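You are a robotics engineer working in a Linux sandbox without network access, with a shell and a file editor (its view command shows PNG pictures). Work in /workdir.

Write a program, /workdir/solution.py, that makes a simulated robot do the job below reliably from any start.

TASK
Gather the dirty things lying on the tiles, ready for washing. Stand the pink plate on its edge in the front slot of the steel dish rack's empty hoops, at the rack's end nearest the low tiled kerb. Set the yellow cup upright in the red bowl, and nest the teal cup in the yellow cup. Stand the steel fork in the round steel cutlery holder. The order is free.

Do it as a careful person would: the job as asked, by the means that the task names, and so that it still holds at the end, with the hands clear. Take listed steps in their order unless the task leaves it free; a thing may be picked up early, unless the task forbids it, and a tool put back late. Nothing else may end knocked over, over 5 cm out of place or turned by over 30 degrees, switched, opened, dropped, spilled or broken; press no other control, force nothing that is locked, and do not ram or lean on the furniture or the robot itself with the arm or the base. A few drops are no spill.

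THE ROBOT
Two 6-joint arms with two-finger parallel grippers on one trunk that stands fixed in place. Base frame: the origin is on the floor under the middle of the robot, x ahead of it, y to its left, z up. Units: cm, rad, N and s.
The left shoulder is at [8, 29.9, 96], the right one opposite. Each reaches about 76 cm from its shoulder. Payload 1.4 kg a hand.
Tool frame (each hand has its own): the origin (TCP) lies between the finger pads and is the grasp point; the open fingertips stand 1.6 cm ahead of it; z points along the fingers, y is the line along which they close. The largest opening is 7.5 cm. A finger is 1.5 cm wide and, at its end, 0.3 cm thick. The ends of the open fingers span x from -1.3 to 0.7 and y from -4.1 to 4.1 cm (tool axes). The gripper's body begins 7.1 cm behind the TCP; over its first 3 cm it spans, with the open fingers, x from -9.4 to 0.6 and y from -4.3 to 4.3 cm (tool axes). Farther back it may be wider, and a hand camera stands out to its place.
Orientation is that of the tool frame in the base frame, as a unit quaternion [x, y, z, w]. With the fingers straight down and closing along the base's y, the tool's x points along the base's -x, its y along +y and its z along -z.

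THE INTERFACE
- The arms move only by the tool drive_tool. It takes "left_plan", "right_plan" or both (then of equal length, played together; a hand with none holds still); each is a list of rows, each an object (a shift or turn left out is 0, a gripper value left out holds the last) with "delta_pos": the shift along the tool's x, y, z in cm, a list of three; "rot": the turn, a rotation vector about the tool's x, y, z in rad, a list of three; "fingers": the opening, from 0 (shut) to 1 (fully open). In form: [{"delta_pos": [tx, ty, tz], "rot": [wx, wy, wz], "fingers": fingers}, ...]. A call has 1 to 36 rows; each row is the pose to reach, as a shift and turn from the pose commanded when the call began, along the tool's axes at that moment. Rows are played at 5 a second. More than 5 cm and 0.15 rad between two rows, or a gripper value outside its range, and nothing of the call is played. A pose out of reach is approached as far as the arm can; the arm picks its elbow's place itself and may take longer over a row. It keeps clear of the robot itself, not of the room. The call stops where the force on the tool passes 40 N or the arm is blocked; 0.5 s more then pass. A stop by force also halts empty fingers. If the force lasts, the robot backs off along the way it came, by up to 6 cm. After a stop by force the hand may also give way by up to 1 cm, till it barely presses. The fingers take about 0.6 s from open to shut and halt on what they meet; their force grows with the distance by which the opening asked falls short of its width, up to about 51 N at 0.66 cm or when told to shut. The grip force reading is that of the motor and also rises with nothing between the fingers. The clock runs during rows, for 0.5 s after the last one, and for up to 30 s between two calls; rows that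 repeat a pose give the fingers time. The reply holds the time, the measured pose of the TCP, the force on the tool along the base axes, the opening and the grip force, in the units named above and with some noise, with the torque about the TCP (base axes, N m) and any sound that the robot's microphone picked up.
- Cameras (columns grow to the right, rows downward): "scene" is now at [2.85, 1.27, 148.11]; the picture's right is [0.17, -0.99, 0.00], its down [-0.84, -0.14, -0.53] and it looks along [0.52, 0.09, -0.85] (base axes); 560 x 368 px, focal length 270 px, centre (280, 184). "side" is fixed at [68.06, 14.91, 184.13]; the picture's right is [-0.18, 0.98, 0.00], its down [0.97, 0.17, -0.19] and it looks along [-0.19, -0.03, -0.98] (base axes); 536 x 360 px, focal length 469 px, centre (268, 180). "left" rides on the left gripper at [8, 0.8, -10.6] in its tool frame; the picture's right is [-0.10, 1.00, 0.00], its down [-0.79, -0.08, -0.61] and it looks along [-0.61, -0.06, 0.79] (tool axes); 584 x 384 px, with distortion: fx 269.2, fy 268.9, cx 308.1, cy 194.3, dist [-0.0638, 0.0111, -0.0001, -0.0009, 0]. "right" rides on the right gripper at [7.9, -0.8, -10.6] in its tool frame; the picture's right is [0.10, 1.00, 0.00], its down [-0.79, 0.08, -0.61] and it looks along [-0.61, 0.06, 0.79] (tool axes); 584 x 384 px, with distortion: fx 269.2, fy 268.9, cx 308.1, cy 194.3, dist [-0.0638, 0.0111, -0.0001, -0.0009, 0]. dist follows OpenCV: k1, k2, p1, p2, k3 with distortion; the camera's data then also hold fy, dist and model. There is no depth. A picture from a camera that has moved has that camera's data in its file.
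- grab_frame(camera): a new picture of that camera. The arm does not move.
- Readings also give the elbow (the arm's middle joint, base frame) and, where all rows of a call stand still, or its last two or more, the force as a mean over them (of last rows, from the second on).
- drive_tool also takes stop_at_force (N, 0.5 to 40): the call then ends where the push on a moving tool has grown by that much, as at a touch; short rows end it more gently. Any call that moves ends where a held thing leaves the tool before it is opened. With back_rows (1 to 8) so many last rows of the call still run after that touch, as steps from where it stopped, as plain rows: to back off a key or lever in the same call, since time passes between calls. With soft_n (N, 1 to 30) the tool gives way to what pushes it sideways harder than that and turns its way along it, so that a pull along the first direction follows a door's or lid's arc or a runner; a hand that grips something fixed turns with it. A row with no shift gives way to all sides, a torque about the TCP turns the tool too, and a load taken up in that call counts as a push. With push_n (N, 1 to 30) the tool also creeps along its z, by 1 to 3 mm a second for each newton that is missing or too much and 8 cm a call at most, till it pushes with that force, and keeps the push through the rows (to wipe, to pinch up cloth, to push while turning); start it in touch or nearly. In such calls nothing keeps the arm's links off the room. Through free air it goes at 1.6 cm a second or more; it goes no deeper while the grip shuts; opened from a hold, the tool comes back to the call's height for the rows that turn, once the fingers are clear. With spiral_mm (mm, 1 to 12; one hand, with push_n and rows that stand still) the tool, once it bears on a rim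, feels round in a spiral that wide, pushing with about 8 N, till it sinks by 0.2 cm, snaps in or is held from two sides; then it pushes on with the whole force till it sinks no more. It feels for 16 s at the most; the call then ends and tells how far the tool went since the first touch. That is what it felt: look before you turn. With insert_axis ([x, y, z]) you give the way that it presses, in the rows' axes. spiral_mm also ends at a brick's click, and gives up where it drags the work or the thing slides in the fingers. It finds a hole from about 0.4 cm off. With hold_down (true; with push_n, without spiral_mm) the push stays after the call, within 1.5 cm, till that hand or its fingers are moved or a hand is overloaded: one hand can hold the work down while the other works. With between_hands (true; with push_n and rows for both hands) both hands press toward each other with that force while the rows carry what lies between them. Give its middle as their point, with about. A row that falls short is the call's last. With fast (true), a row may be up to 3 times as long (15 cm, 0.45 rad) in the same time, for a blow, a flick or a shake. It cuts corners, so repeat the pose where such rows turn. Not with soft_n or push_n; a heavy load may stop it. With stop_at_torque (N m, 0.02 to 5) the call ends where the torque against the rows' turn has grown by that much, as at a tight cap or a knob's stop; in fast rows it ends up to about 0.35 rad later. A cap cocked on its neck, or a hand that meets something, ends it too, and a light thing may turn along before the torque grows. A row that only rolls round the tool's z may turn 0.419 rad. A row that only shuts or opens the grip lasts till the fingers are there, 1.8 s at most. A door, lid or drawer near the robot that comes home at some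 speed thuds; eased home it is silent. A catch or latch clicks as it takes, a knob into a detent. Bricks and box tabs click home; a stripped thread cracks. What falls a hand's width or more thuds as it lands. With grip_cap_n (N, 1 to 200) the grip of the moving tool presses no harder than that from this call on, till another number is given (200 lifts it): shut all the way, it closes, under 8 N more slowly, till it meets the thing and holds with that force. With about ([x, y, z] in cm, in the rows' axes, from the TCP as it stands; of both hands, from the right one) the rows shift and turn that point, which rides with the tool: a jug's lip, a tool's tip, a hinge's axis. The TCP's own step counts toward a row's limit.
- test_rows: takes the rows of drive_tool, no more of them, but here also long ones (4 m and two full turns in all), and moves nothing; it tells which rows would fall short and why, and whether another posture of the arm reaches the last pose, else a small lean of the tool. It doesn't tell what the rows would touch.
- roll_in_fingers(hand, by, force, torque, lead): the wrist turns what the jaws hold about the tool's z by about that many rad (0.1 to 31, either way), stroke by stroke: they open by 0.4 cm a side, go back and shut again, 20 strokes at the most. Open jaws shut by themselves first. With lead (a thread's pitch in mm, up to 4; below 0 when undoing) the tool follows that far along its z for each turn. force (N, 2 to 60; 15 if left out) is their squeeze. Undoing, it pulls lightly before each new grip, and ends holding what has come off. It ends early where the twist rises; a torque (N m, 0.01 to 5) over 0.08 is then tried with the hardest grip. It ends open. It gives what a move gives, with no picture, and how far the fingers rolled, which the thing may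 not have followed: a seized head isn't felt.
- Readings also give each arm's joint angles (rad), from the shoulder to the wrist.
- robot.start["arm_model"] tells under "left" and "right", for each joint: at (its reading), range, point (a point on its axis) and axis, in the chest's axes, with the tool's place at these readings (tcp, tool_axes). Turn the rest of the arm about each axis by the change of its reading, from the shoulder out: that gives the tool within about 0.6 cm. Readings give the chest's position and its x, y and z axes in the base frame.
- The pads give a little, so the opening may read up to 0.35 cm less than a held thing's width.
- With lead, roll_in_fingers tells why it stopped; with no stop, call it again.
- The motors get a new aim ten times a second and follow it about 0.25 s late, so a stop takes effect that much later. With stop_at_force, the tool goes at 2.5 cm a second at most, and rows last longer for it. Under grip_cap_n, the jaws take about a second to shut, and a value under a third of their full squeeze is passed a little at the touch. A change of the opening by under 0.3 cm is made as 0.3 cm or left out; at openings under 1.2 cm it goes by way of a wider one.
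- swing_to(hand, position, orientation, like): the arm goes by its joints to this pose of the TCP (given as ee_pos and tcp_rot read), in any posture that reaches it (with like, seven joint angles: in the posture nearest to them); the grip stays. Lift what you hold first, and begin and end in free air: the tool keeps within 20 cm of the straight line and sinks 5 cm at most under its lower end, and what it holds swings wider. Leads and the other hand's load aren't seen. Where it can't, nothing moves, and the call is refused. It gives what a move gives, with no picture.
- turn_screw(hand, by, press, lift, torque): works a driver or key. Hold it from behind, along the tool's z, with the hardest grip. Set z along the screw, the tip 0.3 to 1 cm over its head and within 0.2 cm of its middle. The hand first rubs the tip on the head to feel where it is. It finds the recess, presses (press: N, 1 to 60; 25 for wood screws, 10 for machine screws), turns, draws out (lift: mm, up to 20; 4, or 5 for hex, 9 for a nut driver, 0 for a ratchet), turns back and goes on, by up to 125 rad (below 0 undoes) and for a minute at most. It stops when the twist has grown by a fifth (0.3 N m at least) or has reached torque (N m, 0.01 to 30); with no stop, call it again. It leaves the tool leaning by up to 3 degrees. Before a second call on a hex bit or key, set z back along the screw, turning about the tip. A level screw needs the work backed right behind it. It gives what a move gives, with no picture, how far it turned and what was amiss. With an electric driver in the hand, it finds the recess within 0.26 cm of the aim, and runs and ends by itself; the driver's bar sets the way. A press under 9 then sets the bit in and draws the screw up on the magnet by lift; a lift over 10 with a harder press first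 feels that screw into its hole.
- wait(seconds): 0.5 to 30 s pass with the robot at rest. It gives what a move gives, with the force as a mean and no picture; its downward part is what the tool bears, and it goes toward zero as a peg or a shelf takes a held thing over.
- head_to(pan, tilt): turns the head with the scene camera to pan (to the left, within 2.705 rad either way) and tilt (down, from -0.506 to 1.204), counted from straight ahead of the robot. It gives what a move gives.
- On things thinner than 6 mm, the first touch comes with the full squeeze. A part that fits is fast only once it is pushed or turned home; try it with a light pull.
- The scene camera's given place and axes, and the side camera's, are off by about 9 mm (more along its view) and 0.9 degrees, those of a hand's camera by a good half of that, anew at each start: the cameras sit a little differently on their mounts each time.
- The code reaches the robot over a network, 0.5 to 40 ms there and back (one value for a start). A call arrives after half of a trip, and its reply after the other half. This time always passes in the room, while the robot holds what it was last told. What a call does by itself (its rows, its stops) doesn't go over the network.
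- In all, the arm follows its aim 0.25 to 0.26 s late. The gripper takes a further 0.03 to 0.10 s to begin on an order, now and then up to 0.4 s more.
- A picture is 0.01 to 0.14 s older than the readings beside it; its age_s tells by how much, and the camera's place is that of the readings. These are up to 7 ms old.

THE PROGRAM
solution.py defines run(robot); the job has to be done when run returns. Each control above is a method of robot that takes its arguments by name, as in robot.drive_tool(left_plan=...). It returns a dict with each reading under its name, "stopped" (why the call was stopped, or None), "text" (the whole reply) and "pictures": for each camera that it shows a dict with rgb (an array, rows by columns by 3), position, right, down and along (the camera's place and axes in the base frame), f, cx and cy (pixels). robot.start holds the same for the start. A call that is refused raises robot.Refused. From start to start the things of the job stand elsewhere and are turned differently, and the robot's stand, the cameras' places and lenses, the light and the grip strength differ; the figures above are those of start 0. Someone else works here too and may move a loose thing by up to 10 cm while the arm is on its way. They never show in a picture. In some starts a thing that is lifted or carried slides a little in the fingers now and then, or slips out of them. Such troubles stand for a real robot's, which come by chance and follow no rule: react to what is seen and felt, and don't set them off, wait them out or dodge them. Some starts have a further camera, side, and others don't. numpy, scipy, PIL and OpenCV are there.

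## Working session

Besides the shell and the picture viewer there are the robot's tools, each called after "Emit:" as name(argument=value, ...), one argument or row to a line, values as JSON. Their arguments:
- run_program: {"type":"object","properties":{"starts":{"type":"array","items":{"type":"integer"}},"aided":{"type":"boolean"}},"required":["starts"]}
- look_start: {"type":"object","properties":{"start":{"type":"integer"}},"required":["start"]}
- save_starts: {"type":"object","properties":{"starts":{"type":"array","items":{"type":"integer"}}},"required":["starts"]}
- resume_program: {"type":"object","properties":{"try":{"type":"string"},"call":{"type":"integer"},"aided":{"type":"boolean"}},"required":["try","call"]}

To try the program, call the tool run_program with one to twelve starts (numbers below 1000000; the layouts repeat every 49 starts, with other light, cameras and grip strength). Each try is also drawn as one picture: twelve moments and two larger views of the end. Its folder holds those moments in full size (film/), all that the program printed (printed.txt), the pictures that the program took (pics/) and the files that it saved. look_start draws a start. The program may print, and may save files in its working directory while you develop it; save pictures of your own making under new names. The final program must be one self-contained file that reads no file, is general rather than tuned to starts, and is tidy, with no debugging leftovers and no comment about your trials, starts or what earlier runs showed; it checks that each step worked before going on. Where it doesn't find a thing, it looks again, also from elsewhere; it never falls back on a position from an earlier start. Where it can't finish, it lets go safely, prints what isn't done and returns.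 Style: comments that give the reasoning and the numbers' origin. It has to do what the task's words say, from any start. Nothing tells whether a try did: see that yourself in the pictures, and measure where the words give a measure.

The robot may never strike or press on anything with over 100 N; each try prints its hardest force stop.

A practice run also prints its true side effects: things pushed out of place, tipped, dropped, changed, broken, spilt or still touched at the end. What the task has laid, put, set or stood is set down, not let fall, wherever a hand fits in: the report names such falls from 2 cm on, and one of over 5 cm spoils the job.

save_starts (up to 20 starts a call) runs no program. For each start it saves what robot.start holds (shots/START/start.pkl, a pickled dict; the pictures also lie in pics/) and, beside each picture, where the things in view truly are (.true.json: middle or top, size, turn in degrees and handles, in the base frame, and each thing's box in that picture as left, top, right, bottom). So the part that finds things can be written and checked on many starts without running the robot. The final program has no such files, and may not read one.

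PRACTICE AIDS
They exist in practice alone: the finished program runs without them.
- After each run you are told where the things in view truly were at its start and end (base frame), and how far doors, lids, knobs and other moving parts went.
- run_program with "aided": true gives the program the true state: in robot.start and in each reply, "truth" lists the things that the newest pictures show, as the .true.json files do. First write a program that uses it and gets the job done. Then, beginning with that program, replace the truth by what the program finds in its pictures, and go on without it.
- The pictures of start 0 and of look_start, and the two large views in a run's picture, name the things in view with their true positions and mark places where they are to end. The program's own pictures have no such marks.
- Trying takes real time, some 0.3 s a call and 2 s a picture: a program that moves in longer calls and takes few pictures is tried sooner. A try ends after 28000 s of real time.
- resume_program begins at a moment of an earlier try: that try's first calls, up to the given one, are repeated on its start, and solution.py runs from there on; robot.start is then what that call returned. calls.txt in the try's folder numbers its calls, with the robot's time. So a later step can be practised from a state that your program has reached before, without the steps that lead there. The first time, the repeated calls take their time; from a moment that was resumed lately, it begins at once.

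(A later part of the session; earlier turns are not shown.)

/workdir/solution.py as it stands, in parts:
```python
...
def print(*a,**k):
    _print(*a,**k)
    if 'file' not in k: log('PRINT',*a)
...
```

```bash
cd /workdir; cat src/p7_steps.py
```

```text
# --------------------------------------------------------------------------------------------
# Grips, and the ways into the things' places
# --------------------------------------------------------------------------------------------
# Squeeze in N: half of the full one for thin things, less around a hollow cup that would give,
# and no cap for the plate, which is held far from its middle.
PINCH, CLASP, FULL_SQUEEZE = 25, 12, 200
OVER_HOLDER = HOLDER_TOP - HOLDER_FLOOR + 2.9  # raised by this, the fork clears the holder's rim


class Grip:
    """Tool poses in a thing's frame: to look at it from, to start the last bit from, to hold it."""

    def __init__(self, hover, near, hold, opening, force, widths, held=None, cost=0.0, rise=5.0):
        self.hover, self.near, self.hold = hover, near, hold
        self.opening, self.force = opening, force
        self.widths = widths                   # the least and the largest opening of a good hold
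        self.held = inverse(hold) if held is None else held      # the thing's pose in the shut hand
        self.cost = cost                       # added to the effort of a less secure grip
        self.rise = rise                       # how far the thing is first lifted straight up


def cup_grip(azimuth, sense, pitch, lean=0.0):
    """A pinch of the wall's top 2.4 cm; the cup is too wide to be taken from outside.

    A hand that leans outward gets at a cup under something. It bites deeper and leans about the
    bite's middle, so that both fingers touch together and tip the cup up instead of shoving it.
    """
    bite = 2.4 + 2.5 * lean
    wall, hand = turn(2, azimuth) @ shift(3.5, 0, 8 - bite / 2), pointing(sense * math.pi / 2, pitch)
    hover, near, hold = (wall @ turn(1, lean) @ shift(z=up + 1.6 - bite / 2) @ hand
                         for up in (5.5 + lean, 3.2 + lean, 0))
    held = inverse(wall @ shift(z=1.6 - bite / 2) @ hand)
    return Grip(hover, near, hold, 4 + 2 * lean, PINCH, (0.15, 1.1 + lean), held, 2 * lean, 5 - 5 * lean)


def cup_clasp(azimuth, slant, facing):
    """Around a fallen cup 2.2 cm from its foot, where it is 6 cm wide.

    The hand slants toward the foot, and with facing above 0 its camera is on the mouth's side.
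    """
    hold = (shift(z=2.2) @ turn(2, azimuth) @ turn(1, -math.pi / 2 - slant)
            @ pointing(0, 0, math.pi if facing > 0 else 0))
    return Grip(hold @ shift(z=-8), hold @ shift(z=-5), hold, FULL_GAP, CLASP, (4.8, 7.0))


def plate_grip(azimuth, roll):
    """A bite along the wall, which slopes by 27 degrees. Only one 4 cm deep keeps the plate's angle."""
    rim = shift(10.7, 0, 3.2) @ pointing(math.pi, (90 - 27) * DEG) @ shift(x=-0.3) @ turn(2, roll) @ shift(z=-1.6)
    poses = shift(z=2.5) @ rim @ shift(z=-3), rim @ shift(z=-1.2), rim @ shift(z=4)
    held = inverse(poses[2])                   # in hand, the plate's x points to the bite
    return Grip(*turn(2, azimuth) @ poses, 3.0, FULL_SQUEEZE, (0.5, 1.5), held)


def fork_spread(tool):
    """How wide the part of the fork is that comes between the fingers, which are 47 degree wedges."""
    x, y, z = carry(inverse(tool), FORK_POINTS).T
    return 2 * np.abs(y[(x < 1) & (z < 2.7 + 1.07 * x)]).max()


def fork_grip(rest, x, facing, tilt, skew=0.0):
    """A pinch at x along a fork that rests this way, the camera toward the tines or away (facing).

    Both fingertips touch the tiles, since the flat handle rolls out of a pinch that leans sideways.
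    Fingers that come down askew turn the fork straight as they shut.
    """
    back, spine, ahead = carry(rest, fork_points(x + np.array([-0.7, 0, 0.7])))
    station = (inverse(rest) @ shift(*spine[:2], 0.2)
               @ turn(2, math.atan2(*(ahead - back)[1::-1]) + (0 if facing > 0 else math.pi)))
    hand = pointing(0, tilt, math.pi) @ shift(z=-1.5)
    place = station @ turn(2, skew)
    # The hand camera sees what is less than 6 cm to its side of the fingers.
    unseen = carry(inverse(place @ shift(z=7) @ hand), fork_points(9.0 * facing))[0] - 6
    hover = place @ shift(max(0, unseen) / math.cos(tilt), 0, 7) @ hand
    # It holds best in a deep bite near its centre of gravity, with nothing wider between the fingers.
    edges = carry(rest, fork_points(x, (-1, 1)))
    bite, wider = edges[:, 2].max(), fork_spread(station @ hand) - abs(edges[1, 1] - edges[0, 1])
    opening = fork_spread(place @ hand) + 2.2
    cost = (1.1 / min(bite, 1.1)) ** 2 - 1 + (x / 8) ** 2 + max(0, wider) + (skew / 0.7) ** 2
    return Grip(hover, place @ shift(z=2.6) @ hand, place @ hand, opening, PINCH, (0.12, 2.9),
                inverse(station @ hand), cost if bite > 0.5 and opening <= FULL_GAP else math.inf)


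def slot_way(lean, spin):
    """The plate's poses from above the hoops down to the rails, a good cm clear of both hoops."""
    x = 0.5 + 0.06 * (lean / DEG - 35)
    return [in_slot(x - 0.26 * up, lean, up, spin) for up in (11.5, 7, 2.5, 0)]


def in_holder(held, end, azimuth, lean):
    """The tool in the holder's frame, with that end of the fork (1: tines) on the floor.

    The fork leans away from the hand, about 2.5 cm from the wall at its foot and at the rim.
    """
    foot, neck = carry(held, fork_points(np.array([9.7, -1.5]) * end))
    pitch = math.atan2(*(foot - neck)[::2]) - lean
    return (turn(2, azimuth) @ shift(-2.2, 0, HOLDER_FLOOR - TILES) @ pointing(0, pitch) @ shift(*-foot))


# --------------------------------------------------------------------------------------------
# The job
# --------------------------------------------------------------------------------------------
# An effort is 0.6 with ample room and reach, and 3 with half a cm of room. Taking and placing
# together may cost this much before a thing is rather brought to a better spot first:
AWKWARD = 4.5


def least(options):
    """The option, a tuple that begins with its effort, that takes the least."""
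    return min(options, key=lambda option: option[0], default=(math.inf,))


def easiest(options, thing):
    effort, *best = least(options)
    if effort == math.inf:
        raise Trouble(f"no arm can take the {thing.name} and bring it to its place")
    return best


class Job(Workplace):
    def __init__(self, robot):
        super().__init__(robot)
        self.tried = []                        # (arm, tool pose) of each grip that was begun
        self.origin = None                     # the tool's pose where the thing in hand was taken

    # ---- choosing ----

    def effort(self, arm, poses, obstacles, gap):
        """Grows as poses come close to the arm's limits or to obstacles; infinite beyond them."""
        postures = list(itertools.takewhile(lambda q: slack(q) > LEAST_SLACK, map(arm.posture, poses)))
        if len(postures) < len(poses):
            return math.inf
        reach = min(map(slack, postures)) - LEAST_SLACK
        room = min(arm.clearance(q, obstacles, gap, working=True) for q in postures)
        return 0.1 / min(reach, 0.5) + 1.5 / min(room, 4) if room > 0.3 else math.inf

    def taking(self, arm, pose, grip, obstacles):
        """The effort of a grip on a thing at this pose; one like a grip that went wrong counts for more."""
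        hold = pose @ grip.hold
        if slack(arm.posture(hold)) <= LEAST_SLACK:
            return math.inf
        again = sum(other is arm and np.all(np.less(apart(old, hold), (4, 0.6))) for other, old in self.tried)
        poses = [pose @ grip.hover, pose @ grip.near, hold, shift(z=grip.rise) @ hold]
        return self.effort(arm, poses, obstacles, grip.opening) + grip.cost + 0.4 * again + 2 * arm.boxed_in

    def laying(self, arm, down, obstacles, gap):
        """The effort of coming down to a tool pose and drawing back from it."""
        return self.effort(arm, [down, shift(z=4) @ down, down @ shift(z=-6)], obstacles, gap)

    def room_around(self, thing, pose):
        """How far each part of a thing at this pose stays from other things and from the counter's edge."""
        spheres = carry_spheres(pose, thing.spheres)
        boxes, cylinders, others = self.obstacles(self.arms[0], (thing,))
        return np.hstack([spheres[:, :1] - COUNTER_EDGE - 1, box_gaps(spheres, boxes[1:]),
                          cylinder_gaps(spheres, cylinders), sphere_gaps(spheres, others)]).min(1)

    def has_room(self, thing, pose):
        return self.room_around(thing, pose).min() > 2

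    def can_slide(self, thing, poses):
        """Whether a thing passes through these poses without coming up against anything."""
        needed = np.minimum(self.room_around(thing, thing.pose) - 0.4, 0.6)
        return all(np.all(self.room_around(thing, pose) > needed) for pose in poses)

    def strokes(self, thing, tips):
        """Efforts of drawing the tips of shut fingers through these points, with each arm and slant."""
        for arm in self.arms:
            obstacles = self.obstacles(arm, (thing,))
            for heading, (pitch, roll) in itertools.product(range(0, 360, 20), ((0, 0), (15, 0), (25, 90), (25, -90))):
                way = [shift(*tip) @ pointing(heading * DEG, pitch * DEG, roll * DEG) @ shift(z=-1.6) for tip in tips]
                poses = [way[0] @ shift(z=-7), *way, way[-1] @ shift(z=-6)]
                yield self.effort(arm, poses, obstacles, 0) + pitch / 50, arm, poses

    # ---- taking and letting go ----

    def refit(self, view, thing):
        """Places a thing as the hand camera sees it, so that what is left of the arm's error cancels."""
        if thing is self.fork:
            pose, score = fit_fork(view, thing.pose, way_up(thing.pose))
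            seen = score > 0.27
        else:
            pose, share = fit_outline([view], thing, thing.pose, np.array([1.5, 1.5, 0.4, 0, 0, 0.2]))
            seen = share > 0.25
        if not seen or np.any(np.greater(apart(pose, thing.pose), (2.5, 0.3))):
            raise Trouble(f"the {thing.name} is not where it was")
        thing.pose = pose

    def reach_for(self, arm, thing, grip):
        self.tried.append((arm, thing.pose @ grip.hold))
        arm.travel(arm.posture(thing.pose @ grip.hover), gap=grip.opening)
        self.refit(arm.look(), thing)
        arm.glide(thing.pose @ grip.near, within=0.25)

    def close(self, arm, grip):
        arm.fingers(0, grip_cap_n=grip.force)
        return grip.widths[0] < arm.gap < grip.widths[1]

    def lift(self, arm, thing, grip):
        self.origin = arm.tool()
        arm.thing, arm.held = thing, grip.held
        arm.glide(shift(z=grip.rise) @ self.origin)
        self.check_hand(arm)

    def check_hand(self, arm):
        if not arm.gripping:
            raise Trouble(f"the {arm.thing.name} has slipped from the fingers")

    def look_in_hand(self, arm):
        """Measures how the round thing in hand sits now; it may have slid."""
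        self.check_hand(arm)
        view = arm.look()
        pose = arm.tool() @ arm.held
        for _ in range(4):                     # each fit stays near its start, so a long slide takes several
            pose, share = fit_outline([view], arm.thing, pose, LOOSE / 2)
        if share < 0.3:
            raise Trouble(f"the {arm.thing.name} does not sit in the fingers as it should")
        arm.held = inverse(arm.tool()) @ pose
        return view

    def let_go(self, arm, opening):
        if arm.thing:
            arm.thing.pose = arm.tool() @ arm.held
            self.fork_may_stand |= arm.thing is self.fork
        arm.fingers(opening)
        arm.thing = None

    def lay_down(self, arm, down, opening):
        arm.travel(arm.posture(shift(z=4) @ down))
        arm.lower(down)
        self.let_go(arm, opening)
        arm.back_out()

    def slide(self, thing, ways):
        """Pushes a thing over the tiles in the best of these ways: (effort left, new pose, fingertips' points)."""
        best = least((later + effort, arm, poses, goal) for later, goal, tips in sorted(ways, key=lambda w: w[0])[:16]
                     for effort, arm, poses in self.strokes(thing, tips))
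        if best[0] == math.inf:
            return False
        arm, (hover, *stroke), goal = easiest([best], thing)
        self.calibrate(arm, stroke[:1])
        arm.travel(arm.posture(hover), gap=0)
        view = arm.look()
        if thing is self.plate:                # a stroke that misses the fork does no harm
            self.refit(view, thing)
        arm.glide(stroke[0] @ shift(z=-1.5), within=0.3)
        for pose in stroke:
            arm.glide(pose, step=0.8)
        thing.pose = goal
        return True

    def recover(self):
        """After trouble: sets what is still in hand down where it was taken, and gets the fingers clear."""
        for arm in self.arms:
            for _ in range(3):
                try:
                    opening = min(FULL_GAP, arm.gap + 2.5)
                    if arm.thing and arm.gripping:
                        if slack(arm.posture(shift(z=5) @ arm.tool())) > 0.05:
                            arm.glide(shift(z=5) @ arm.tool(), within=1.5)
                        self.lay_down(arm, self.origin, opening)
                    elif arm.thing or arm.gap < 2.5 or arm.gripping:
                        self.let_go(arm, opening)
                    if arm.clearance(arm.q, self.obstacles(arm)) < 2.5:
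                        arm.back_out()
                    break
                except Trouble as trouble:
                    print(f"clearing up: {trouble}")

    # ---- the steps ----

    def cup_options(self, cup, pose, puts):
        """Efforts of pinching the cup at this pose and setting it in, with the container's options given."""
        obstacles = {arm: self.obstacles(arm, (cup,), hollow=self.dishes) for arm in self.arms}
        for effort, arm, grips, put in puts:
            for grip in grips:
                yield effort + self.taking(arm, pose, grip, obstacles[arm]), arm, grip, put

    def cup_spots(self, cup, puts, limit, obstacles):
        """Poses in which a cup can be left on the tiles, each with the effort that then remains.

        Let go at a tilt of under 33 degrees, it rights itself; from more it settles on its side.
        """
        raising = [cup_clasp(0, -50 * DEG, 1)] + [cup_grip(math.pi, sense, 20 * DEG) for sense in (1, -1)]
        for spot in [carry(cup.pose, cup.middle)[:2], *itertools.product(range(-50, -25, 6), range(-36, 19, 6))]:
            standing = on_tiles(cup, spot, 0, 0)
            later = least(self.cup_options(cup, standing, puts))[0] if self.has_room(cup, standing) else math.inf
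            for tilt, yaw in itertools.product((0, 15, 80, 110), range(0, 360, 45)):
                pose = on_tiles(cup, spot, yaw * DEG, tilt * DEG)
                if later < limit and self.has_room(cup, pose):
                    rest = settled(cup, pose)
                    more = 0 if tilt < 45 else 2 + min(
                        self.taking(arm, rest, grip, obstacles[arm]) for arm in self.arms for grip in raising)
                    yield later + more + 2 * apart(pose, rest)[1] + apart(pose, cup.pose)[0] / 40, pose
< truncated lines 295-343 >
...                                    seat @ grip.hold @ shift(z=-6)], obstacles, 3), grip)
                                for grip in grips)
            if effort < math.inf:
                puts.append((effort + abs(pitch - 20) / 50, arm, grips, put))
        best = least(self.cup_options(cup, cup.pose, puts))
        if best[0] > AWKWARD and self.move_cup(cup, puts, best[0] - 1.5):
            return
        arm, grip, put = easiest([best], cup)
        spin = put.hold @ inverse(grip.hold)

        self.calibrate(arm, [cup.pose @ grip.hold, seat @ put.hold])
        self.take_cup(arm, cup, grip)

        arm.travel(arm.posture(shift(z=above) @ seat @ put.hold))
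        self.refit(self.look_in_hand(arm), container)
        axis = container.pose[:3, 2]
        seat = twist(np.r_[container.pose[:3, 3] + axis * rise, np.cross(UP, axis)])
        goal = seat @ spin @ inverse(arm.held)
        arm.glide(shift(z=1.5 if container is self.bowl else 4.3) @ goal, within=0.2)
        if arm.lower(goal) > 1.5:
            raise Trouble(f"the {cup.name} does not go down into the {container.name}")
        self.let_go(arm, 2.5)
        arm.back_out()

    def set_yellow(self):
        self.set_cup(self.yellow, self.bowl, YELLOW_SEAT - TILES)

    def nest_teal(self):
        self.set_cup(self.teal, self.yellow, TEAL_SEAT - YELLOW_SEAT)

    def push_poses(self, arm, tool, spin):
        """Tool poses in which the lower fingertip tips the released plate upright; None if too far."""
        tip = np.array([0, -math.copysign(2.25, tool[2, 1]), 1.6])
        start, end = carry(tool, tip), carry(in_slot(-0.5, 3 * DEG, 0, spin), (8.3, 0, 2.7))
        for pitch in range(0, 41, 5):          # a flatter hand reaches farther
            poses = [shift(*start + (end - start) * k + UP * math.sin(k * math.pi))
                     @ turn(1, -pitch * DEG * k) @ shift(*-start) @ tool for k in (0.25, 0.5, 0.75, 1)]
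            if min(slack(arm.posture(pose)) for pose in poses) > LEAST_SLACK + 0.02:
                return poses
        return None

    def slot_options(self, arm, held):
        """Efforts of standing the plate in the slot with each lean and spin."""
        obstacles = self.obstacles(arm, (self.plate,))
        for lean, spin in itertools.product((35, 40, 45), range(-40, 41, 10)):
            poses = [pose @ inverse(held) for pose in slot_way(lean * DEG, spin * DEG)]
            effort = self.effort(arm, poses, obstacles, 4.5)
            if effort < math.inf and self.push_poses(arm, poses[-1], spin * DEG):
                yield effort + (lean - 35) / 10 + abs(spin) / 60, lean * DEG, spin * DEG

    def plate_options(self, pose, slots):
        """Efforts of taking the plate at this pose and racking it, with the slot's options given."""
        for effort, arm, roll, lean, spin in slots:
            obstacles = self.obstacles(arm, (self.plate,))
            for azimuth in range(0, 360, 10):
                grip = plate_grip(azimuth * DEG, roll)
                yield effort + self.taking(arm, pose, grip, obstacles), arm, grip, lean, spin

    def draw_plate(self, slots, limit):
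        """Draws a hemmed-in plate by its inner wall to where it takes less effort than the limit."""
        plate, ways = self.plate, []
        middle = np.array([*plate.pose[:2, 3], TILES + 1])
        for spot in itertools.product(range(-44, -23, 2), range(-18, 11, 4)):
            move = (*spot, TILES + 1) - middle
            goal, length = shift(*move) @ plate.pose, np.linalg.norm(move)
            if length > 4 and self.can_slide(plate, between(plate.pose, goal, 8)):
                room = np.clip(self.room_around(plate, goal).min(), 0.5, 3)
                later = least(self.plate_options(goal, slots))[0] + length / 25 + 2 / room
                if later < limit:
                    # The tips meet the wall 6 cm from the middle; there it is too low to tip the plate.
                    ways.append((later, goal, [middle, middle + move + 6 * unit(move)]))
        return self.slide(plate, ways)

    def rack_plate(self):
        """The rack is too far for a hand from above, so the plate goes in leaning and is then tipped up."""
        plate, slots = self.plate, []
        for arm, roll in itertools.product(self.arms, (math.pi / 2, -math.pi / 2)):
            effort, *how = least(self.slot_options(arm, plate_grip(0, roll).held))
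            if effort < math.inf:
                slots.append((effort, arm, roll, *how))
        best = least(self.plate_options(plate.pose, slots))
        if best[0] > AWKWARD and self.draw_plate(slots, best[0] - 1.5):
            return
        arm, grip, lean, spin = easiest([best], plate)

        self.calibrate(arm, [plate.pose @ grip.hold, slot_way(lean, spin)[-1] @ inverse(grip.held)])
        self.reach_for(arm, plate, grip)
        for deeper in (0, 0.5, 1.0):
            arm.glide(plate.pose @ grip.hold @ shift(z=deeper), step=0.8)
            if self.close(arm, grip):
                break
            arm.fingers(grip.opening)
        else:
            raise Trouble("the fingers get no firm bite on the plate")
        self.lift(arm, plate, grip)
        arm.travel(arm.posture(slot_way(lean, spin)[0] @ inverse(arm.held)))
        rest, spin = self.thread_plate(arm)
        arm.fingers(2.0)
        self.let_go(arm, 4.5)
        self.tip_up(arm, rest, spin)

    def thread_plate(self, arm):
        """Lowers the plate between the hoops; if it slides in the fingers or catches, it starts afresh."""
        for _ in range(3):
            self.look_in_hand(arm)
            lean, spin = easiest(self.slot_options(arm, arm.held), self.plate)
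            *way, rest = [pose @ inverse(arm.held) for pose in slot_way(lean, spin)]
            bite = arm.gap
            for pose in way:
                arm.glide(pose, step=0.8, within=0.35)
                if abs(arm.gap - bite) > 0.07 or apart(arm.tool(), pose)[0] > 0.7:
                    break
            else:
                if arm.lower(rest) < 1.5:
                    return rest, spin
            self.check_hand(arm)
            arm.glide(way[0], step=0.8, within=0.7)
        raise Trouble("the plate does not go down between the hoops")

    def tip_up(self, arm, rest, spin):
        plate = self.plate
        poses = self.push_poses(arm, arm.tool(), spin) or self.push_poses(arm, rest, spin)
        for pose in poses:
            arm.glide(pose, step=0.6)
        arm.glide(poses[-1])
        plate.pose = in_slot(-0.5, 0)
        arm.back_out()

    def holder_options(self, arm, held, end):
        """Efforts of standing the fork in the holder from each direction and with each lean."""
        obstacles = self.obstacles(arm, (self.fork,), hollow=(self.holder,))
        for azimuth, lean in itertools.product(range(0, 360, 20), (20, 10)):
            inside = in_holder(held, end, azimuth * DEG, lean * DEG)
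            down = self.holder.pose @ inside
            effort = self.effort(arm, [down, shift(z=OVER_HOLDER) @ down, down @ shift(z=-6)], obstacles, 2.5)
            yield effort + (20 - lean) / 40, inside

    def fork_options(self, pose, stands):
        """Efforts of taking the fork at this pose and standing it, with the holder's options given."""
        obstacles = {arm: self.obstacles(arm, (self.fork,)) for arm in self.arms}
        for effort, arm, grip, inside in stands:
            yield effort + self.taking(arm, pose, grip, obstacles[arm]), arm, grip, inside

    def take_fork(self, arm, grip):
        self.reach_for(arm, self.fork, grip)
        if arm.lower(self.fork.pose @ grip.hold, press=0.6) > 0.9:
            raise Trouble("the fingertips do not get down to the tiles")
        if not self.close(arm, grip):
            raise Trouble("the fingers missed the fork")
        self.lift(arm, self.fork, grip)

    def sweep_fork(self, limit):
        """Swings a hemmed-in fork to where taking it is less effort than the limit, or toward the open tiles.

        It rests on the end of its handle and the back of its head; pushed near one, it turns about the other.
        """
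        fork, rest, ways = self.fork, way_up(self.fork.pose), []
        obstacles = {arm: self.obstacles(arm, (fork,)) for arm in self.arms}
        grips = [fork_grip(rest, x, facing, tilt * DEG)
                 for x in (0.5, 4.5) for facing in (1, -1) for tilt in range(-30, 31, 15)]
        for (pivot, stations), side, angle in itertools.product(
                ((-9, (2.5, 8)), (5, (-3,))), (1, -1), (20, 40, 60, 80)):
            poses = [level(fork.pose) @ shift(pivot) @ turn(2, part * side * angle * DEG) @ shift(-pivot) @ rest
                     for part in np.linspace(0, 1, 5)]
            if self.can_slide(fork, poses):
                later = min(12, *(self.taking(arm, poses[-1], grip, obstacles[arm])
                                  for arm in self.arms for grip in grips))
                far = np.linalg.norm(poses[-1][:3, 3] - WORK_MIDDLE)
                for x in stations if later < limit else ():
                    y, onward = carry(rest, fork_points(x))[1], side * np.sign(x - pivot)
                    tips = [carry(level(pose), (x, y - onward * behind, 0.1))
                            for pose, behind in zip(poses, (3.0, 1.3, 1.3, 1.3, 1.3))]
                    ways.append((later + far / 10 + (x / 8) ** 2, poses[-1], tips))
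        return self.slide(fork, ways)

    def move_fork(self, rest, stands, limit):
        """Takes an awkwardly lying fork anyhow, and lays it where it takes less effort than the limit."""
        fork, takes, spots = self.fork, [], []
        for arm in self.arms:
            obstacles = self.obstacles(arm, (fork,))
            for x, facing, tilt, skew in itertools.product(
                    (-4.5, -2, 0.5, 2, 4.5, 7.5), (1, -1), range(-45, 31, 15), (0, -25, 25, -45, 45)):
                grip = fork_grip(rest, x, facing, tilt * DEG, skew * DEG)
                takes.append((self.taking(arm, fork.pose, grip, obstacles), arm, grip))
        if least(takes)[0] > 4 and self.sweep_fork(least(takes)[0] - 1):
            return True
        for x, y, yaw in itertools.product((-44, -36, -28), (-22, -12, -2), range(0, 360, 30)):
            spot = shift(x, y, TILES) @ turn(2, yaw * DEG) @ rest
            if self.has_room(fork, spot):
                spots.append((least(self.fork_options(spot, stands[:8]))[0], spot))
        options = []
        for effort, arm, grip in sorted(takes, key=lambda take: take[0])[:25]:
            obstacles = self.obstacles(arm, (fork,))
            for later, spot in spots:
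                if later < limit and effort < math.inf:
                    down = spot @ inverse(grip.held)
                    laying = self.laying(arm, down, obstacles, 3.2)
                    options.append((effort + laying + later + apart(spot, fork.pose)[0] / 40, arm, grip, down))
        if least(options)[0] == math.inf:
            return False
        arm, grip, down = easiest(options, fork)
        self.calibrate(arm, [fork.pose @ grip.hold])
        self.take_fork(arm, grip)
        self.lay_down(arm, down, arm.gap + 2.2)
        return True

    def stand_fork(self):
        """The end on the camera's side goes down: the tines, unless it lies face down and is taken by them."""
        fork, stands = self.fork, []
        rest = way_up(fork.pose)
        end, stations = (1, (0.5, -1.5, -3.5)) if rest[2, 2] > -0.7 else (-1, (3.5, 5))
        for arm, x, tilt in itertools.product(self.arms, stations, range(-20, 31, 10)):
            grip = fork_grip(rest, x, end, tilt * DEG)
            effort, inside = least(self.holder_options(arm, grip.held, end))
            if effort < math.inf:
                stands.append((effort, arm, grip, inside))
        stands.sort(key=lambda stand: stand[0] + stand[2].cost)
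        best = least(self.fork_options(fork.pose, stands))
        if best[0] > AWKWARD and self.move_fork(rest, stands, best[0] - 1):
            return
        arm, grip, inside = easiest([best], fork)

        down = self.holder.pose @ inside
        self.calibrate(arm, [fork.pose @ grip.hold, down])
        self.take_fork(arm, grip)
        arm.travel(arm.posture(shift(z=OVER_HOLDER) @ down))
        self.check_hand(arm)
        pose = self.see([self.overview()], self.holder)
        if pose is not None and apart(pose, self.holder.pose)[0] > 1.5:
            raise Trouble("the cutlery holder is not where it was")
        arm.glide(shift(z=OVER_HOLDER - 1.5) @ down, within=0.5)
        arm.glide(shift(z=2.5) @ down, within=0.5)
        if arm.lower(down) > 3:
            raise Trouble("the fork does not go down into the holder")
        self.let_go(arm, arm.gap + 1.7)
        arm.back_out()
        self.check_fork()

    def check_fork(self):
        """Steel hardly shows in steel; but had the fork missed the holder, it would lie on the tiles."""
        for arm in self.arms:
            self.park(arm)
        views = [self.overview()]
        views += filter(None, [self.look_at(self.holder.pose[:2, 3], views)])
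        pose = self.see(views, self.holder)
        if pose is None or math.dist(pose[:2, 3], self.fork.pose[:2, 3]) > HOLDER_RIM + 1:
            raise Trouble("the cutlery holder is not where the fork was let go")
        if self.fork_clue(views)[1] > FORK_CLUE:
            raise Trouble("the fork has fallen beside the holder")
        self.placed.add(self.fork)

    def work(self):
        """Does step after step, and looks afresh after each; returns what is left undone."""
        steps = {self.yellow: (self.set_yellow, self.bowl), self.teal: (self.nest_teal, self.yellow),
                 self.plate: (self.rack_plate, self.plate), self.fork: (self.stand_fork, self.holder)}
        attempts = dict.fromkeys(steps, 0)
        self.find_room()
        for arm in self.arms:
            arm.rise()
        while True:
            self.survey()
            undone = [thing for thing in steps if thing not in self.placed]
            ready = [thing for thing in undone if thing.pose is not None and attempts[thing] < 8
                     and steps[thing][1].pose is not None and steps[thing][1] not in set(undone) - {thing}]
            if not ready or any(arm.thing for arm in self.arms):
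                return [thing.name for thing in undone]
            thing = min(ready, key=lambda thing: attempts[thing] // 3)   # doing the others may make room
            attempts[thing] += 1
            try:
                steps[thing][0]()
            except Trouble as trouble:
                print(f"{thing.name}: {trouble}")
                self.doubtful |= {thing, self.yellow} if thing is self.teal else {thing}
                self.recover()


def run(robot):
    try:
        undone = Job(robot).work()
    except Trouble as trouble:
        undone = [f"the whole job, since {trouble}"]
    print("Not done: " + ", ".join(undone) if undone else "All four things are in their places.")
```

```bash
cd /workdir; sed -n 1,50p runs/030_start155/log.txt | cut -c1-200; echo; grep -n -B22 -A18 "PRINT yellow" runs/030_start173/log.txt | cut -c1-200
```

```text
   t=4.0 right 5 rows at [-34.26 -45.34  93.91] err [-0.2  -0.02 -0.58] 1.0 deg F [-3.2 -0.1 -2.7] gap 7.5 0.1 slack 0.27  
>survey
   t=6.9 left 11 rows at [-69.04  31.2  102.27] err [ 0.06  0.17 -0.04] 0.5 deg F [1.6 5.4 3.6] gap 7.5 0.1 slack 0.09  
   t=8.6 right 6 rows at [-46.55 -50.09 102.53] err [0.37 0.13 0.22] 1.1 deg F [ 1.6  0.6 -0.3] gap 7.5 0.0 slack 0.09  
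      TRUE pink plate [-28.48   5.78  76.7 ] tilt 0 yaw -90 [75.0, 78.5] 
      TRUE yellow cup [-23.42 -14.19  79.  ] tilt 0 yaw -90 [75.0, 83.0] 
      TRUE teal cup [-33.97 -12.41  79.  ] tilt 0 yaw -118 [75.0, 83.0] 
      TRUE fork [-48.69 -22.34  76.1 ] tilt 0 yaw 143 [75.0, 77.2] 
      TRUE steel spoon holder [-29.84 -28.36  80.8 ] tilt 0 yaw 28 [75.0, 86.5] 
      TRUE red bowl [-50.37  -0.19  78.2 ] tilt 0 yaw -13 [75.0, 81.5] 
  overview 0
     red bowl ([-51.5, 0.8, 75.0], -1, 0) 
     teal cup ([-35.0, -11.4, 75.0], -2, 0) 
     yellow cup ([-24.5, -13.2, 75.0], 12, 0) 
     pink plate ([-29.7, 6.6, 75.0], 0, 0) 
     cutlery holder ([-31.0, -27.4, 75.0], 0, 0) 
     fork ([-50.0, -21.2, 75.0], 142, 0) 
>set_yellow
   t=15.4 left 26 rows at [-38.13 -10.47  90.54] err [0.26 0.28 0.3 ] 0.5 deg F [ 0.6 -1.  -0.9] gap 7.5 0.1 slack 0.20  
  look 1 left sd 0.26
   t=17.5 left 5 rows at [-41.2   -2.79  86.47] err [ 0.09 -0.35 -0.37] 0.9 deg F [ 6.1 -2.7 -0.5] gap 7.5 0.0 slack 0.94  
      TRUE teal cup [-43.12 -14.3   79.  ] tilt 0 yaw -118 [75.0, 83.0] 
  look 2 left sd 0.24
   t=19.2 left 5 rows at [-47.37 -14.94  86.93] err [-0.1   0.27  0.09] 1.1 deg F [-2.   2.8 -0.3] gap 7.5 0.0 slack 0.91  
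  look 3 left sd 0.18
>reach_for left yellow cup 
!reach_for: the left arm cannot reach
!set_yellow: the left arm cannot reach
PRINT yellow cup: the left arm cannot reach
>recover
>survey
   t=25.1 left 26 rows at [-70.42  32.15 101.59] err [ 0.38  0.15 -0.37] 0.5 deg F [-0.8 -1.5 -1.2] gap 7.5 0.0 slack 0.10  
  overview 4
>look_at  
   t=30.6 left 24 rows at [-44.41 -10.7   93.61] err [-0.11 -0.05  0.38] 0.6 deg F [-0.3 -0.7 -0.1] gap 7.5 0.0 slack 0.19  
  look 5 left sd 0.15
   t=38.1 left 24 rows at [-70.36  32.39 101.81] err [ 0.56  0.36 -0.15] 1.2 deg F [-0.3  0.   0.8] gap 7.5 0.1 slack 0.10  
     red bowl ([-51.5, 0.8, 75.0], -2, 0) 
     teal cup ([-44.1, -13.4, 75.0], 19, 0) 
     yellow cup ([-24.5, -13.3, 75.0], 0, 0) 
     pink plate ([-29.7, 6.7, 75.0], 0, 0) 
     cutlery holder ([-31.0, -27.4, 75.0], 0, 0) 
     fork ([-50.2, -21.0, 75.0], 142, 0) 
>set_yellow
>reach_for left yellow cup 
   t=45.5 left 32 rows at [-27.63 -13.82  88.55] err [0.25 0.36 0.85] 1.3 deg F [-12.6   6.3  -1.4] gap 4.0 0.1 slack 0.31  
  look 6 left sd 0.17
>refit  yellow cup
     -> [-24.66 -13.1   75.36] 0
   t=46.7 left 3 rows at [-27.76 -14.18  86.15] err [ 0.28 -0.2   0.39] 0.7 deg F [ 6.3 -3.   2.3] gap 4.0 0.1 slack 0.34  

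6-      TRUE yellow cup [-23.56 -14.01  79.  ] tilt 0 yaw -90 [75.0, 83.0] 
7-      TRUE teal cup [-37.01 -12.31  79.  ] tilt 0 yaw -62 [75.0, 83.0] 
8-      TRUE fork [-44.9  -33.53  76.1 ] tilt 0 yaw 67 [75.0, 77.2] 
9-      TRUE red bowl [-50.45   8.3   78.2 ] tilt 0 yaw 90 [75.0, 81.5] 
10-  overview 0
11-     red bowl ([-51.6, 9.0, 75.0], 0, 0) 
12-     teal cup ([-38.1, -11.6, 75.0], -5, 0) 
13-     yellow cup ([-24.5, -13.3, 75.0], -3, 0) 
14-     pink plate ([-31.0, 5.5, 75.0], 1, 0) 
15-     cutlery holder ([-30.8, -27.0, 75.0], 0, 0) 
16-     fork ([-46.0, -32.9, 75.0], 67, 0) 
17->set_yellow
18-   t=18.0 left 28 rows at [-36.94  -6.19  89.48] err [0.4  0.64 0.32] 1.3 deg F [-1.9  1.6 -0.2] gap 7.5 0.0 slack 0.51  
19-      TRUE steel spoon holder [-29.87 -27.69  80.8 ] tilt 0 yaw 18 [75.0, 86.5] 
20-  look 1 left sd 0.26
21-   t=20.9 left 8 rows at [-46.34  10.26  93.29] err [ 0.17 -0.3  -0.4 ] 0.9 deg F [ 1.5 -0.8  2.7] gap 7.5 0.1 slack 0.45  
22-  look 2 left sd 0.24
23-   t=24.8 left 16 rows at [-44.86 -20.26  89.52] err [0.26 0.24 0.36] 0.8 deg F [-8.2 11.7 -3.2] gap 7.5 0.1 slack 0.23  
24-  look 3 left sd 0.19
25->reach_for left yellow cup 
26-!reach_for: the left arm cannot reach
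27-!set_yellow: the left arm cannot reach
28:PRINT yellow cup: the left arm cannot reach
29->recover
30->survey
31-   t=32.6 left 36 rows at [-66.36  40.13 102.32] err [0.14 0.07 0.33] 1.1 deg F [2.  1.6 1.4] gap 7.5 0.0 slack 0.08  
32-  overview 4
33->look_at  
34-   t=39.9 left 30 rows at [-31.13  -4.23  95.61] err [ 0.27 -0.07  0.24] 0.6 deg F [-8.   5.8 -2.5] gap 7.5 0.1 slack 0.60  
35-  look 5 left sd 0.14
36-   t=48.4 left 30 rows at [-66.54  40.23 102.01] err [-0.05  0.12  0.03] 0.6 deg F [2.9 3.9 3.4] gap 7.5 0.0 slack 0.09  
37-     red bowl ([-51.6, 9.0, 75.0], 0, 0) 
38-     teal cup ([-38.2, -11.6, 75.0], -6, 0) 
39-     yellow cup ([-24.5, -13.3, 75.0], -7, 0) 
40-     pink plate ([-30.9, 5.5, 75.0], 1, 0) 
41-     cutlery holder ([-30.8, -27.0, 75.0], 0, 0) 
42-     fork ([-46.0, -32.7, 75.0], 67, 0) 
43->set_yellow
44-   t=57.1 right 34 rows at [-34.37 -13.9   90.27] err [-0.06  0.03  0.03] 0.3 deg F [-9.7 -8.5 -2.7] gap 7.5 0.0 slack 0.15  
45-  look 6 right sd 0.25
46-   t=61.0 right 14 rows at [-47.61 -11.35  87.91] err [ 0.15 -0.23 -0.56] 1.6 deg F [ 0.7  0.6 -1.9] gap 7.5 0.1 slack 0.88  
```

```bash
cd /workdir; sed -n 293,345p src/p7_steps.py; cat src/p6_job.py
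```

```text
                        self.taking(arm, rest, grip, obstacles[arm]) for arm in self.arms for grip in raising)
                    yield later + more + 2 * apart(pose, rest)[1] + apart(pose, cup.pose)[0] / 40, pose

    def move_cup(self, cup, puts, limit):
        """Stands a fallen or hemmed-in cup where it takes less effort than the limit, or lays it better."""
        obstacles = {arm: self.obstacles(arm, (cup,), hollow=self.dishes) for arm in self.arms}
        azimuths = np.arange(0, 360, 15) * DEG
        kinds = [[cup_grip(a, sense, pitch * DEG, lean * DEG) for a in azimuths] for sense in (1, -1)
                 for pitch in (10, 30, 42) for lean in ((0, 18, 32, 42) if cup.pose[2, 2] > 0.95 else (0,))]
        # Slanted toward the mouth, the jaws' slide would meet the rim unless it is on the foot's side.
        kinds += [[cup_clasp(a, slant * DEG, facing) for a in azimuths] for facing in (1, -1)
                  for slant in (-55, -45, -35, -15, 0, 15, 30, 45, 60) if slant >= 0 or facing > 0]
        takes = [least((self.taking(arm, cup.pose, grip, obstacles[arm]), arm, grip, grips[0]) for grip in grips)
                 for arm in self.arms for grips in kinds]
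        best = (math.inf,)
        for (effort, arm, grip, put), (later, pose) in itertools.product(
                takes, self.cup_spots(cup, puts, limit, obstacles)):
            if effort + later < best[0]:
                down = pose @ inverse(put.held)
                laying = self.laying(arm, down, obstacles[arm], grip.opening)
                best = least([best, (effort + laying + later, arm, grip, down)])
        if best[0] == math.inf:
            return False
        arm, grip, down = easiest([best], cup)
        self.calibrate(arm, [cup.pose @ grip.hold])
        self.take_cup(arm, cup, grip)
        self.lay_down(arm, down, grip.opening)
        self.doubtful.add(cup)                 # it may roll
        return True

    def take_cup(self, arm, cup, grip):
        self.reach_for(arm, cup, grip)
        arm.glide(cup.pose @ grip.hold)
        if apart(arm.tool(), cup.pose @ grip.hold)[0] > 0.7:
            arm.glide(cup.pose @ grip.hold)
        if not self.close(arm, grip):
            raise Trouble(f"the fingers missed the {cup.name}")
        self.lift(arm, cup, grip)

    def set_cup(self, cup, container, rise):
        """Sets a cup into a container, where it comes to stand that much higher than the container."""
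        seat = shift(*container.pose[:3, 3] + UP * rise)
        above = container.height + 3 - rise
        puts = []
        # A hand that slants by more than 20 degrees loses a cup below it from its camera's sight.
        pitches = (20, 10, 30) if container is self.bowl else (20, 10)
        for arm, sense, pitch in itertools.product(self.arms, (1, -1), pitches):
            obstacles = self.obstacles(arm, (cup, self.yellow), hollow=(self.bowl,))
            grips = [cup_grip(a * DEG, sense, pitch * DEG) for a in range(0, 360, 15)]
            effort, put = least((self.effort(arm, [seat @ grip.hold, shift(z=above) @ seat @ grip.hold,
                                                   seat @ grip.hold @ shift(z=-6)], obstacles, 3), grip)
                                for grip in grips)
            if effort < math.inf:


# --------------------------------------------------------------------------------------------
# Knowing the place: where the things are, where they belong, and from where to see them
# --------------------------------------------------------------------------------------------
WORK_MIDDLE = np.array([-35.0, -12.0, TILES])
YELLOW_SEAT, TEAL_SEAT = 76.0, 80.5            # the bowl's floor; the taper stops a cup 4.5 cm higher
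UNKNOWN_THINGS = (COUNTER_EDGE, -10, -52, 24, 0, HOLDER_TOP + 0.5)   # all of them fit under this box
LOOKOUTS = [(-48, -22), (-48, 8), (-28, 5), (-30, -30), (-48, -40), (-36, -12)]   # cover the tiles


def pointing(heading, pitch, roll=0.0):
    """A tool orientation: fingers down, raised by pitch toward the heading, then rolled."""
    return turn(2, heading) @ turn(1, -pitch) @ FINGERS_DOWN @ turn(2, roll)


def in_slot(x, lean, up=0.0, spin=0.0):
    """The plate on edge, hollow side to the front and leaning that way; spin turns it in itself.

    Its rim rests at x on the two rails, 7.9 cm to each side and thus 7.2 cm below its middle.
    """
    return (shift(x, -0.3, RAIL_TOP - 0.1 + up) @ turn(1, -lean) @ shift(z=7.2)
            @ turn(1, -math.pi / 2) @ shift(z=-3.3) @ turn(2, spin))


class Workplace:
    def __init__(self, robot):
        self.robot, self.reading = robot, robot.start
        self.base = None                       # the robot's base in the room frame
        self.plate = Round("pink plate", PLATE_RINGS, (-55, -10), 0.24, PLATE_SPHERES)
        self.bowl = Round("red bowl", BOWL_RINGS, (-10, 22), 0.45)
        self.yellow = Round("yellow cup", CUP_RINGS, (26, 65), 0.42, CUP_SPHERES)
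        self.teal = Round("teal cup", CUP_RINGS, (160, 205), 0.28, CUP_SPHERES)
        self.holder = Round("cutlery holder", HOLDER_RINGS)
        self.fork = Thing("fork", FORK_POINTS, FORK_SPHERES)
        self.dishes = [self.bowl, self.teal, self.yellow, self.plate]
        self.things = [*self.dishes, self.holder, self.fork]
        self.placed = set()                    # the things last seen where they belong
        self.doubtful = set()                  # those that may have fallen over
        self.fork_may_stand = False            # from when it is let go until it is seen on the tiles
        self.searching = True                  # while so, something unseen may be anywhere
        self.arms = [Arm(self, "left"), Arm(self, "right")]

    def other(self, arm):
        return self.arms[arm is self.arms[0]]

    def obstacles(self, arm, ignore=(), hollow=()):
        """Boxes, cylinders and spheres to keep clear of; the hand may reach into hollow things."""
        boxes = np.vstack([FIXED_BOXES, UNKNOWN_THINGS]) if self.searching else FIXED_BOXES
        cylinders, spheres = list(FIXED_CYLINDERS), [PAN_HANDLE, *self.other(arm).spheres()]
        for thing in self.things:
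            if thing.pose is None or thing in ignore or thing is arm.thing:
                continue
            points = carry(thing.pose, thing.points)
            if thing is self.holder and self.fork_may_stand:
                cylinders.append((*thing.pose[:2, 3], 9, 94))        # the handle may lean any way
            elif thing is self.fork:
                spheres.append(carry_spheres(thing.pose, thing.spheres))
            elif thing in hollow:
                spheres.append(np.column_stack([points, np.full(len(points), 0.2)]))
            else:
                middle = (points.min(0) + points.max(0))[:2] / 2
                cylinders.append((*middle, np.linalg.norm(points[:, :2] - middle, axis=1).max(),
                                  points[:, 2].max()))
        return boxes, np.array(cylinders), np.vstack(spheres)

    # ---- the head camera ----

    def set_base(self, view, camera):
        """Takes the stand from a head picture; the counter is level, so only its turn counts."""
        stand = camera @ inverse(view.pose)
        x, y, _ = carry(inverse(stand), WORK_MIDDLE)
        self.base = shift(*WORK_MIDDLE[:2]) @ turn(2, math.atan2(stand[1, 0], stand[0, 0])) @ shift(-x, -y)
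        self.scene_correction = inverse(self.base @ view.pose) @ camera

    def find_room(self):
        view = View(self.reading["pictures"]["scene"])
        pan = self.reading["head pan, tilt"][0]
        for aside in (0, 0.5, -0.5, None):
            camera, match = locate_room(view)
            if match > 0.12:                   # 0.15 with half of the hoops hidden, 0.3 with all
                self.set_base(view, camera)
                x, y, z = carry(inverse(self.base), WORK_MIDDLE + (8, 0, 0)) - (0, 0, 148)
                self.robot.head_to(pan=math.atan2(y, x), tilt=min(1.2, math.atan2(-z, math.hypot(x, y))))
                return
            if aside is not None:
                self.robot.head_to(pan=pan + aside, tilt=0.8)
                view = View(self.robot.grab_frame(camera="scene")["pictures"]["scene"])
        raise Trouble("the dish rack is not in sight")

    def overview(self):
        view = View(self.robot.grab_frame(camera="scene")["pictures"]["scene"])
        view = view.at(self.base @ view.pose @ self.scene_correction)
        x, _, agreeing = register(view, np.diag([0.4] * 3 + [0.4 * DEG] * 3) ** 2)
        return view.at(view.pose @ twist(x)) if agreeing >= 8 else view

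    # ---- the hand cameras ----

    def park(self, arm):
        """Folds an arm that is over the tiles out to its own side, as far as the room allows."""
        hand, _ = arm.spheres()
        if hand[:, 1].max() < -44 or hand[:, 1].min() > 40:
            return
        obstacles = self.obstacles(arm)
        postures = [np.array([-yaw * DEG, lean, 1.65 - lean, 1.45, math.pi / 2, 0])
                    for yaw in range(70, -21, -10) for lean in (-0.1, -0.3)]
        for goal in sorted(postures, key=lambda q: -min(arm.clearance(q, obstacles), 5))[:3]:
            try:
                if np.abs(arm.q - goal).max() > 0.1:
                    arm.travel(goal)
                return
            except Trouble as trouble:
                print(f"parking: {trouble}")

    def viewpoints(self, arm, target):
        """Free postures from which the hand camera sees the target past the fingers, with costs."""
        obstacles, found = self.obstacles(arm), []
        x, y, _ = target - carry(self.base, (6, 30 * arm.side, 0))
        sight = arm.eye[:3, :3] @ unit((0, -0.3, 1))         # the picture's free upper half
        for distance, pitch, swing, roll in itertools.product(
                (28, 34, 42), (-15, 0, 15, 30, 45), (0, -35, 35), (0, -70, 70)):
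            pose = (shift(*target) @ pointing(math.atan2(y, x) + swing * DEG, pitch * DEG, roll * DEG)
                    @ shift(*-(arm.eye[:3, 3] + distance * sight)))
            q = arm.posture(pose)
            if slack(q) > 0.15 and arm.clearance(q, obstacles) > 4.5:
                slant = math.acos(-(pose[:3, :3] @ sight)[2])
                line = np.linspace((*target, 0), (*(pose @ arm.eye)[:3, 3], 4), 15)
                hidden = box_gaps(carry_spheres(inverse(self.base), line), OWN_BOXES).min() < 0
                found.append((distance / 10 + 3 * slant + abs(swing) / 50 + abs(roll) / 80 + 3 * hidden, q))
        return sorted(found, key=lambda f: f[0])

    def calibrate(self, arm, poses):
        """Shows the tile joints to the hand camera until the fingertips' place in these poses is known."""
        postures = [arm.posture(pose) for pose in poses]
        for target in ((-36, -12), (-32, -6), (-40, -22), (-36, -12), (-42, -6)):
            worst = max(postures, key=arm.unsureness)
            if arm.unsureness(worst) < 0.28:
                return
            choices = self.viewpoints(arm, np.array([*target, TILES]))[:40]
            if choices:
                arm.travel(min(choices, key=lambda c: arm.unsureness(worst, after=c[1]) + c[0] / 60)[1])
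                arm.look()
        if max(map(arm.unsureness, postures)) > 0.7:
            raise Trouble(f"the {arm.name} hand camera finds no tile joints")

    def look_at(self, spot, earlier=()):
        """A picture of a spot by an empty hand, 30 degrees off the earlier ones; None if none gets there."""
        target = np.array([*spot, TILES + 3])

        def cost(choice):
            cost, arm, q = choice
            sight = unit((arm.tool(q) @ arm.eye)[:3, 3] - target)
            return cost + sum(12 * max(0, sight @ unit(view.pose[:3, 3] - target) - 0.85) for view in earlier)

        choices = [(cost + 10 * arm.boxed_in, arm, q) for arm in self.arms if arm.thing is None
                   for cost, q in self.viewpoints(arm, target)]
        for _, arm, q in sorted(choices, key=cost)[:3]:
            try:
                if self.other(arm).thing is None:
                    self.park(self.other(arm))
                self.calibrate(arm, [arm.tool(q)])
                arm.travel(q)
                return arm.look()
            except Trouble as trouble:
                print(f"looking: {trouble}")
        return None

    # ---- finding the things ----

    def goal(self, thing):
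        """Where a round thing belongs, if it has such a place."""
        if thing is self.plate:
            return in_slot(-0.5, 0)
        if thing is not self.bowl and self.bowl.pose is not None:
            return shift(*self.bowl.pose[:2, 3], YELLOW_SEAT if thing is self.yellow else TEAL_SEAT)
        return None

    def in_place(self, thing, pose):
        """Whether this pose is the thing's goal. The plate may lean by 20 degrees on a hoop."""
        goal = self.goal(thing)
        if goal is None or pose is None:
            return False
        off = np.abs(carry(pose, thing.middle) - carry(goal, thing.middle))
        tilt = math.acos(min(1, pose[:3, 2] @ goal[:3, 2]))
        return np.all(off < (2.8, 2.8, 2.2)) and tilt < (32 if thing is self.plate else 14) * DEG

    def holder_clue(self, views):
        return max((search_holder(view, self.dishes) for view in views), key=lambda fit: fit[1])

    def fork_clue(self, views):
        """Where the stained tines suggest the fork, and how strongly; views that agree add up."""
        last = FORK_RESTS[0] if self.fork.pose is None else way_up(self.fork.pose)
        best = (None, 0.0)
        for rest, likelihood in zip(FORK_RESTS, FORK_ODDS) if len(views) > 1 else [(last, 1)]:
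            fits = [fit for fit in (search_fork(view, self.things[:-1], rest) for view in views) if fit[1] > 0]
            for pose, _ in sorted(fits, key=lambda fit: -fit[1]):
                support = sum(score for other, score in fits if np.all(np.less(apart(pose, other), (2, 0.15))))
                if likelihood * support > best[1]:
                    best = (pose, likelihood * support)
        return best

    def see_fork(self, views):
        """Only the edges in a hand picture tell which way up a fork lies that may have fallen."""
        pose, support = self.fork_clue(views)
        if pose is None or len(views) == 1:
            return pose if support > FORK_CLUE and self.fork not in self.doubtful else None
        choices = [(likelihood, [fit_fork(view, pose, rest) for view in views[1:]])
                   for rest, likelihood in zip(FORK_RESTS, FORK_ODDS)]
        _, fits = max(choices, key=lambda choice: sum((choice[0] * score) ** 4 for _, score in choice[1]))
        close, score = max(fits, key=lambda fit: fit[1])
        if score > (0.33 if support > FORK_CLUE else 0.42):
            return close
        return pose if support > FORK_CLUE and len(views) > 3 else None

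    def see(self, views, thing):
        """The thing's pose if the views show it clearly enough, else None."""
        if thing is self.holder:
            pose, score = self.holder_clue(views)
            return pose if score > 0.26 else None                    # it scores 0.3 or more, others 0.2
        if thing is self.fork:
            return self.see_fork(views)
        goal = self.goal(thing)
        if thing is self.yellow and self.teal in self.placed:
            return goal                        # mostly hidden, but nothing else holds the teal cup there
        # One outline fits a standing thing as well as a lying or a raised one, so one view will
        # only do for a thing that is untouched or still where it was.
        at_goal, was_there = LOOSE if thing is self.plate else SLIDING / 2, self.in_place(thing, thing.pose)
        if thing.pose is not None and thing not in self.doubtful:
            start, spread = (goal, at_goal) if was_there else (thing.pose, SLIDING / 2)
            for view in views:
                pose, share = fit_outline([view], thing, start, spread)
                if share > 0.5 and self.in_place(thing, pose) == was_there:
                    return pose
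        spots = colour_spots(views, thing)
        fits = [best_fit(views, thing, [shift(*spot, TILES) for spot in spots], SLIDING)]
        if len(views) == 1:
            return fits[0][0] if thing.pose is None and thing not in self.doubtful and fits[0][1] > 0.45 else None
        if goal is not None:
            fits.append(fit_outline(views, thing, goal, at_goal))
        if thing.pose is not None or thing in self.doubtful:
            pose, share = best_fit(views, thing, tumbled(views, thing), LOOSE)
            if pose is not None:               # with more freedom it always fits a little better
                fits += [(pose, share / 1.15), fit_outline(views, thing, settled(thing, pose), SLIDING)]
        pose, share = max(fits, key=lambda fit: fit[1])
        return pose if share > (1.05 if thing in self.doubtful else 0.6) else None

    def hints(self, views, thing):
        """Spots where something like the thing shows, too faintly to be sure."""
        if thing is self.fork:
            pose, support = self.fork_clue(views)
            return [carry(pose, fork_points(3.0))[:2]] if support > FORK_CLUE / 2 else []
        if thing is self.holder:
            pose, score = self.holder_clue(views)
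            return [pose[:2, 3]] if score > 0.18 else []
        return colour_spots(views, thing)

    def search(self, views, thing):
        """Adds hand pictures until a thing is seen: where it seems to show, where it was, all over."""
        pose = self.see(views[:1], thing)
        if pose is None and len(views) > 1:
            pose = self.see(views, thing)
        spots, looks = ([] if thing.pose is None else [thing.pose[:2, 3]]) + LOOKOUTS, 0
        while pose is None and spots:
            hints = self.hints(views, thing) if looks % 4 < 3 else []
            view, looks = self.look_at(hints[0] if hints else spots.pop(0), views), looks + 1
            if view is not None:
                views.append(view)
                pose = self.see(views, thing)
        return pose

    def survey(self):
        """Finds all things anew: with the head, and what that leaves open with the hands."""
        self.searching = True
        for arm in self.arms:
            self.park(arm)
        views = [self.overview()]
        for thing in self.things:
            if thing is self.fork and thing in self.placed:
                continue
            thing.pose = self.search(views, thing)
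            if thing.pose is None:
                self.doubtful.add(thing)
            else:
                self.doubtful.discard(thing)
            self.placed.discard(thing)
            if thing in self.dishes and self.in_place(thing, thing.pose):
                self.placed.add(thing)
        self.fork_may_stand &= self.fork.pose is None or self.fork in self.placed
        for arm in self.arms:
            self.park(arm)
        self.searching = False
```

```bash
cd /workdir; cat dev/build.sh; dev/build.sh; wc solution.py; python3 -c "import ast;ast.parse(open('solution.py').read());print('ok')"; grep -n -i -E "truth|open\(|pickle|debug|start [0-9]|trial|earlier run" solution.py; sed -n 1,60p solution.py
```

```text
#!/bin/bash
# usage: build.sh [extra files]
cd /workdir; cat src/p[0-9]*.py "$@" > solution.py; python3 -c "import ast;ast.parse(open('solution.py').read())"; wc -l solution.py
2026 solution.py
  2026  13373 105296 solution.py
ok
"""Gathers the dirty things: the cups into the bowl, the plate into the rack, the fork into the holder.

The tile joints and the rack's hoops fix a frame of the room, and every picture is registered
against the joints. That also corrects the arms, whose readings are some degrees off. Dishes are
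found by colour and outline, steel things by their shape. For each step, the grips of both arms are
ranked by how far they stay from obstacles and from the joints' ends; a thing that lies too
awkwardly for any of them is first brought to a better spot. After each step everything is looked
for afresh, which checks the step and takes care of what was moved or has slipped.
"""
import copy
import itertools
import math

import cv2
import numpy as np
from scipy.ndimage import gaussian_filter1d, map_coordinates
from scipy.optimize import least_squares
from scipy.sparse.csgraph import dijkstra
from scipy.spatial.transform import Rotation


class Trouble(Exception):
    """A step did not work out; the message says what was seen or felt."""


# --------------------------------------------------------------------------------------------
# Geometry. Poses are 4 x 4 matrices, lengths are in cm.
# --------------------------------------------------------------------------------------------
DEG = math.pi / 180
UP = np.array([0.0, 0.0, 1.0])


def unit(v):
    return np.asarray(v, float) / np.linalg.norm(v)


def shift(x=0.0, y=0.0, z=0.0):
    pose = np.eye(4)
    pose[:3, 3] = x, y, z
    return pose


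def turn(axis, angle):
    """Turn about x (0), y (1) or z (2)."""
    pose = np.eye(4)
    a, b = (axis + 1) % 3, (axis + 2) % 3
    pose[a, a] = pose[b, b] = math.cos(angle)
    pose[b, a] = math.sin(angle)
    pose[a, b] = -pose[b, a]
    return pose


def twist(six):
    """The pose made of a shift and a rotation vector."""
    pose = shift(*six[:3])
    pose[:3, :3] = cv2.Rodrigues(np.array(six[3:], float))[0]
    return pose


def untwist(pose):
```

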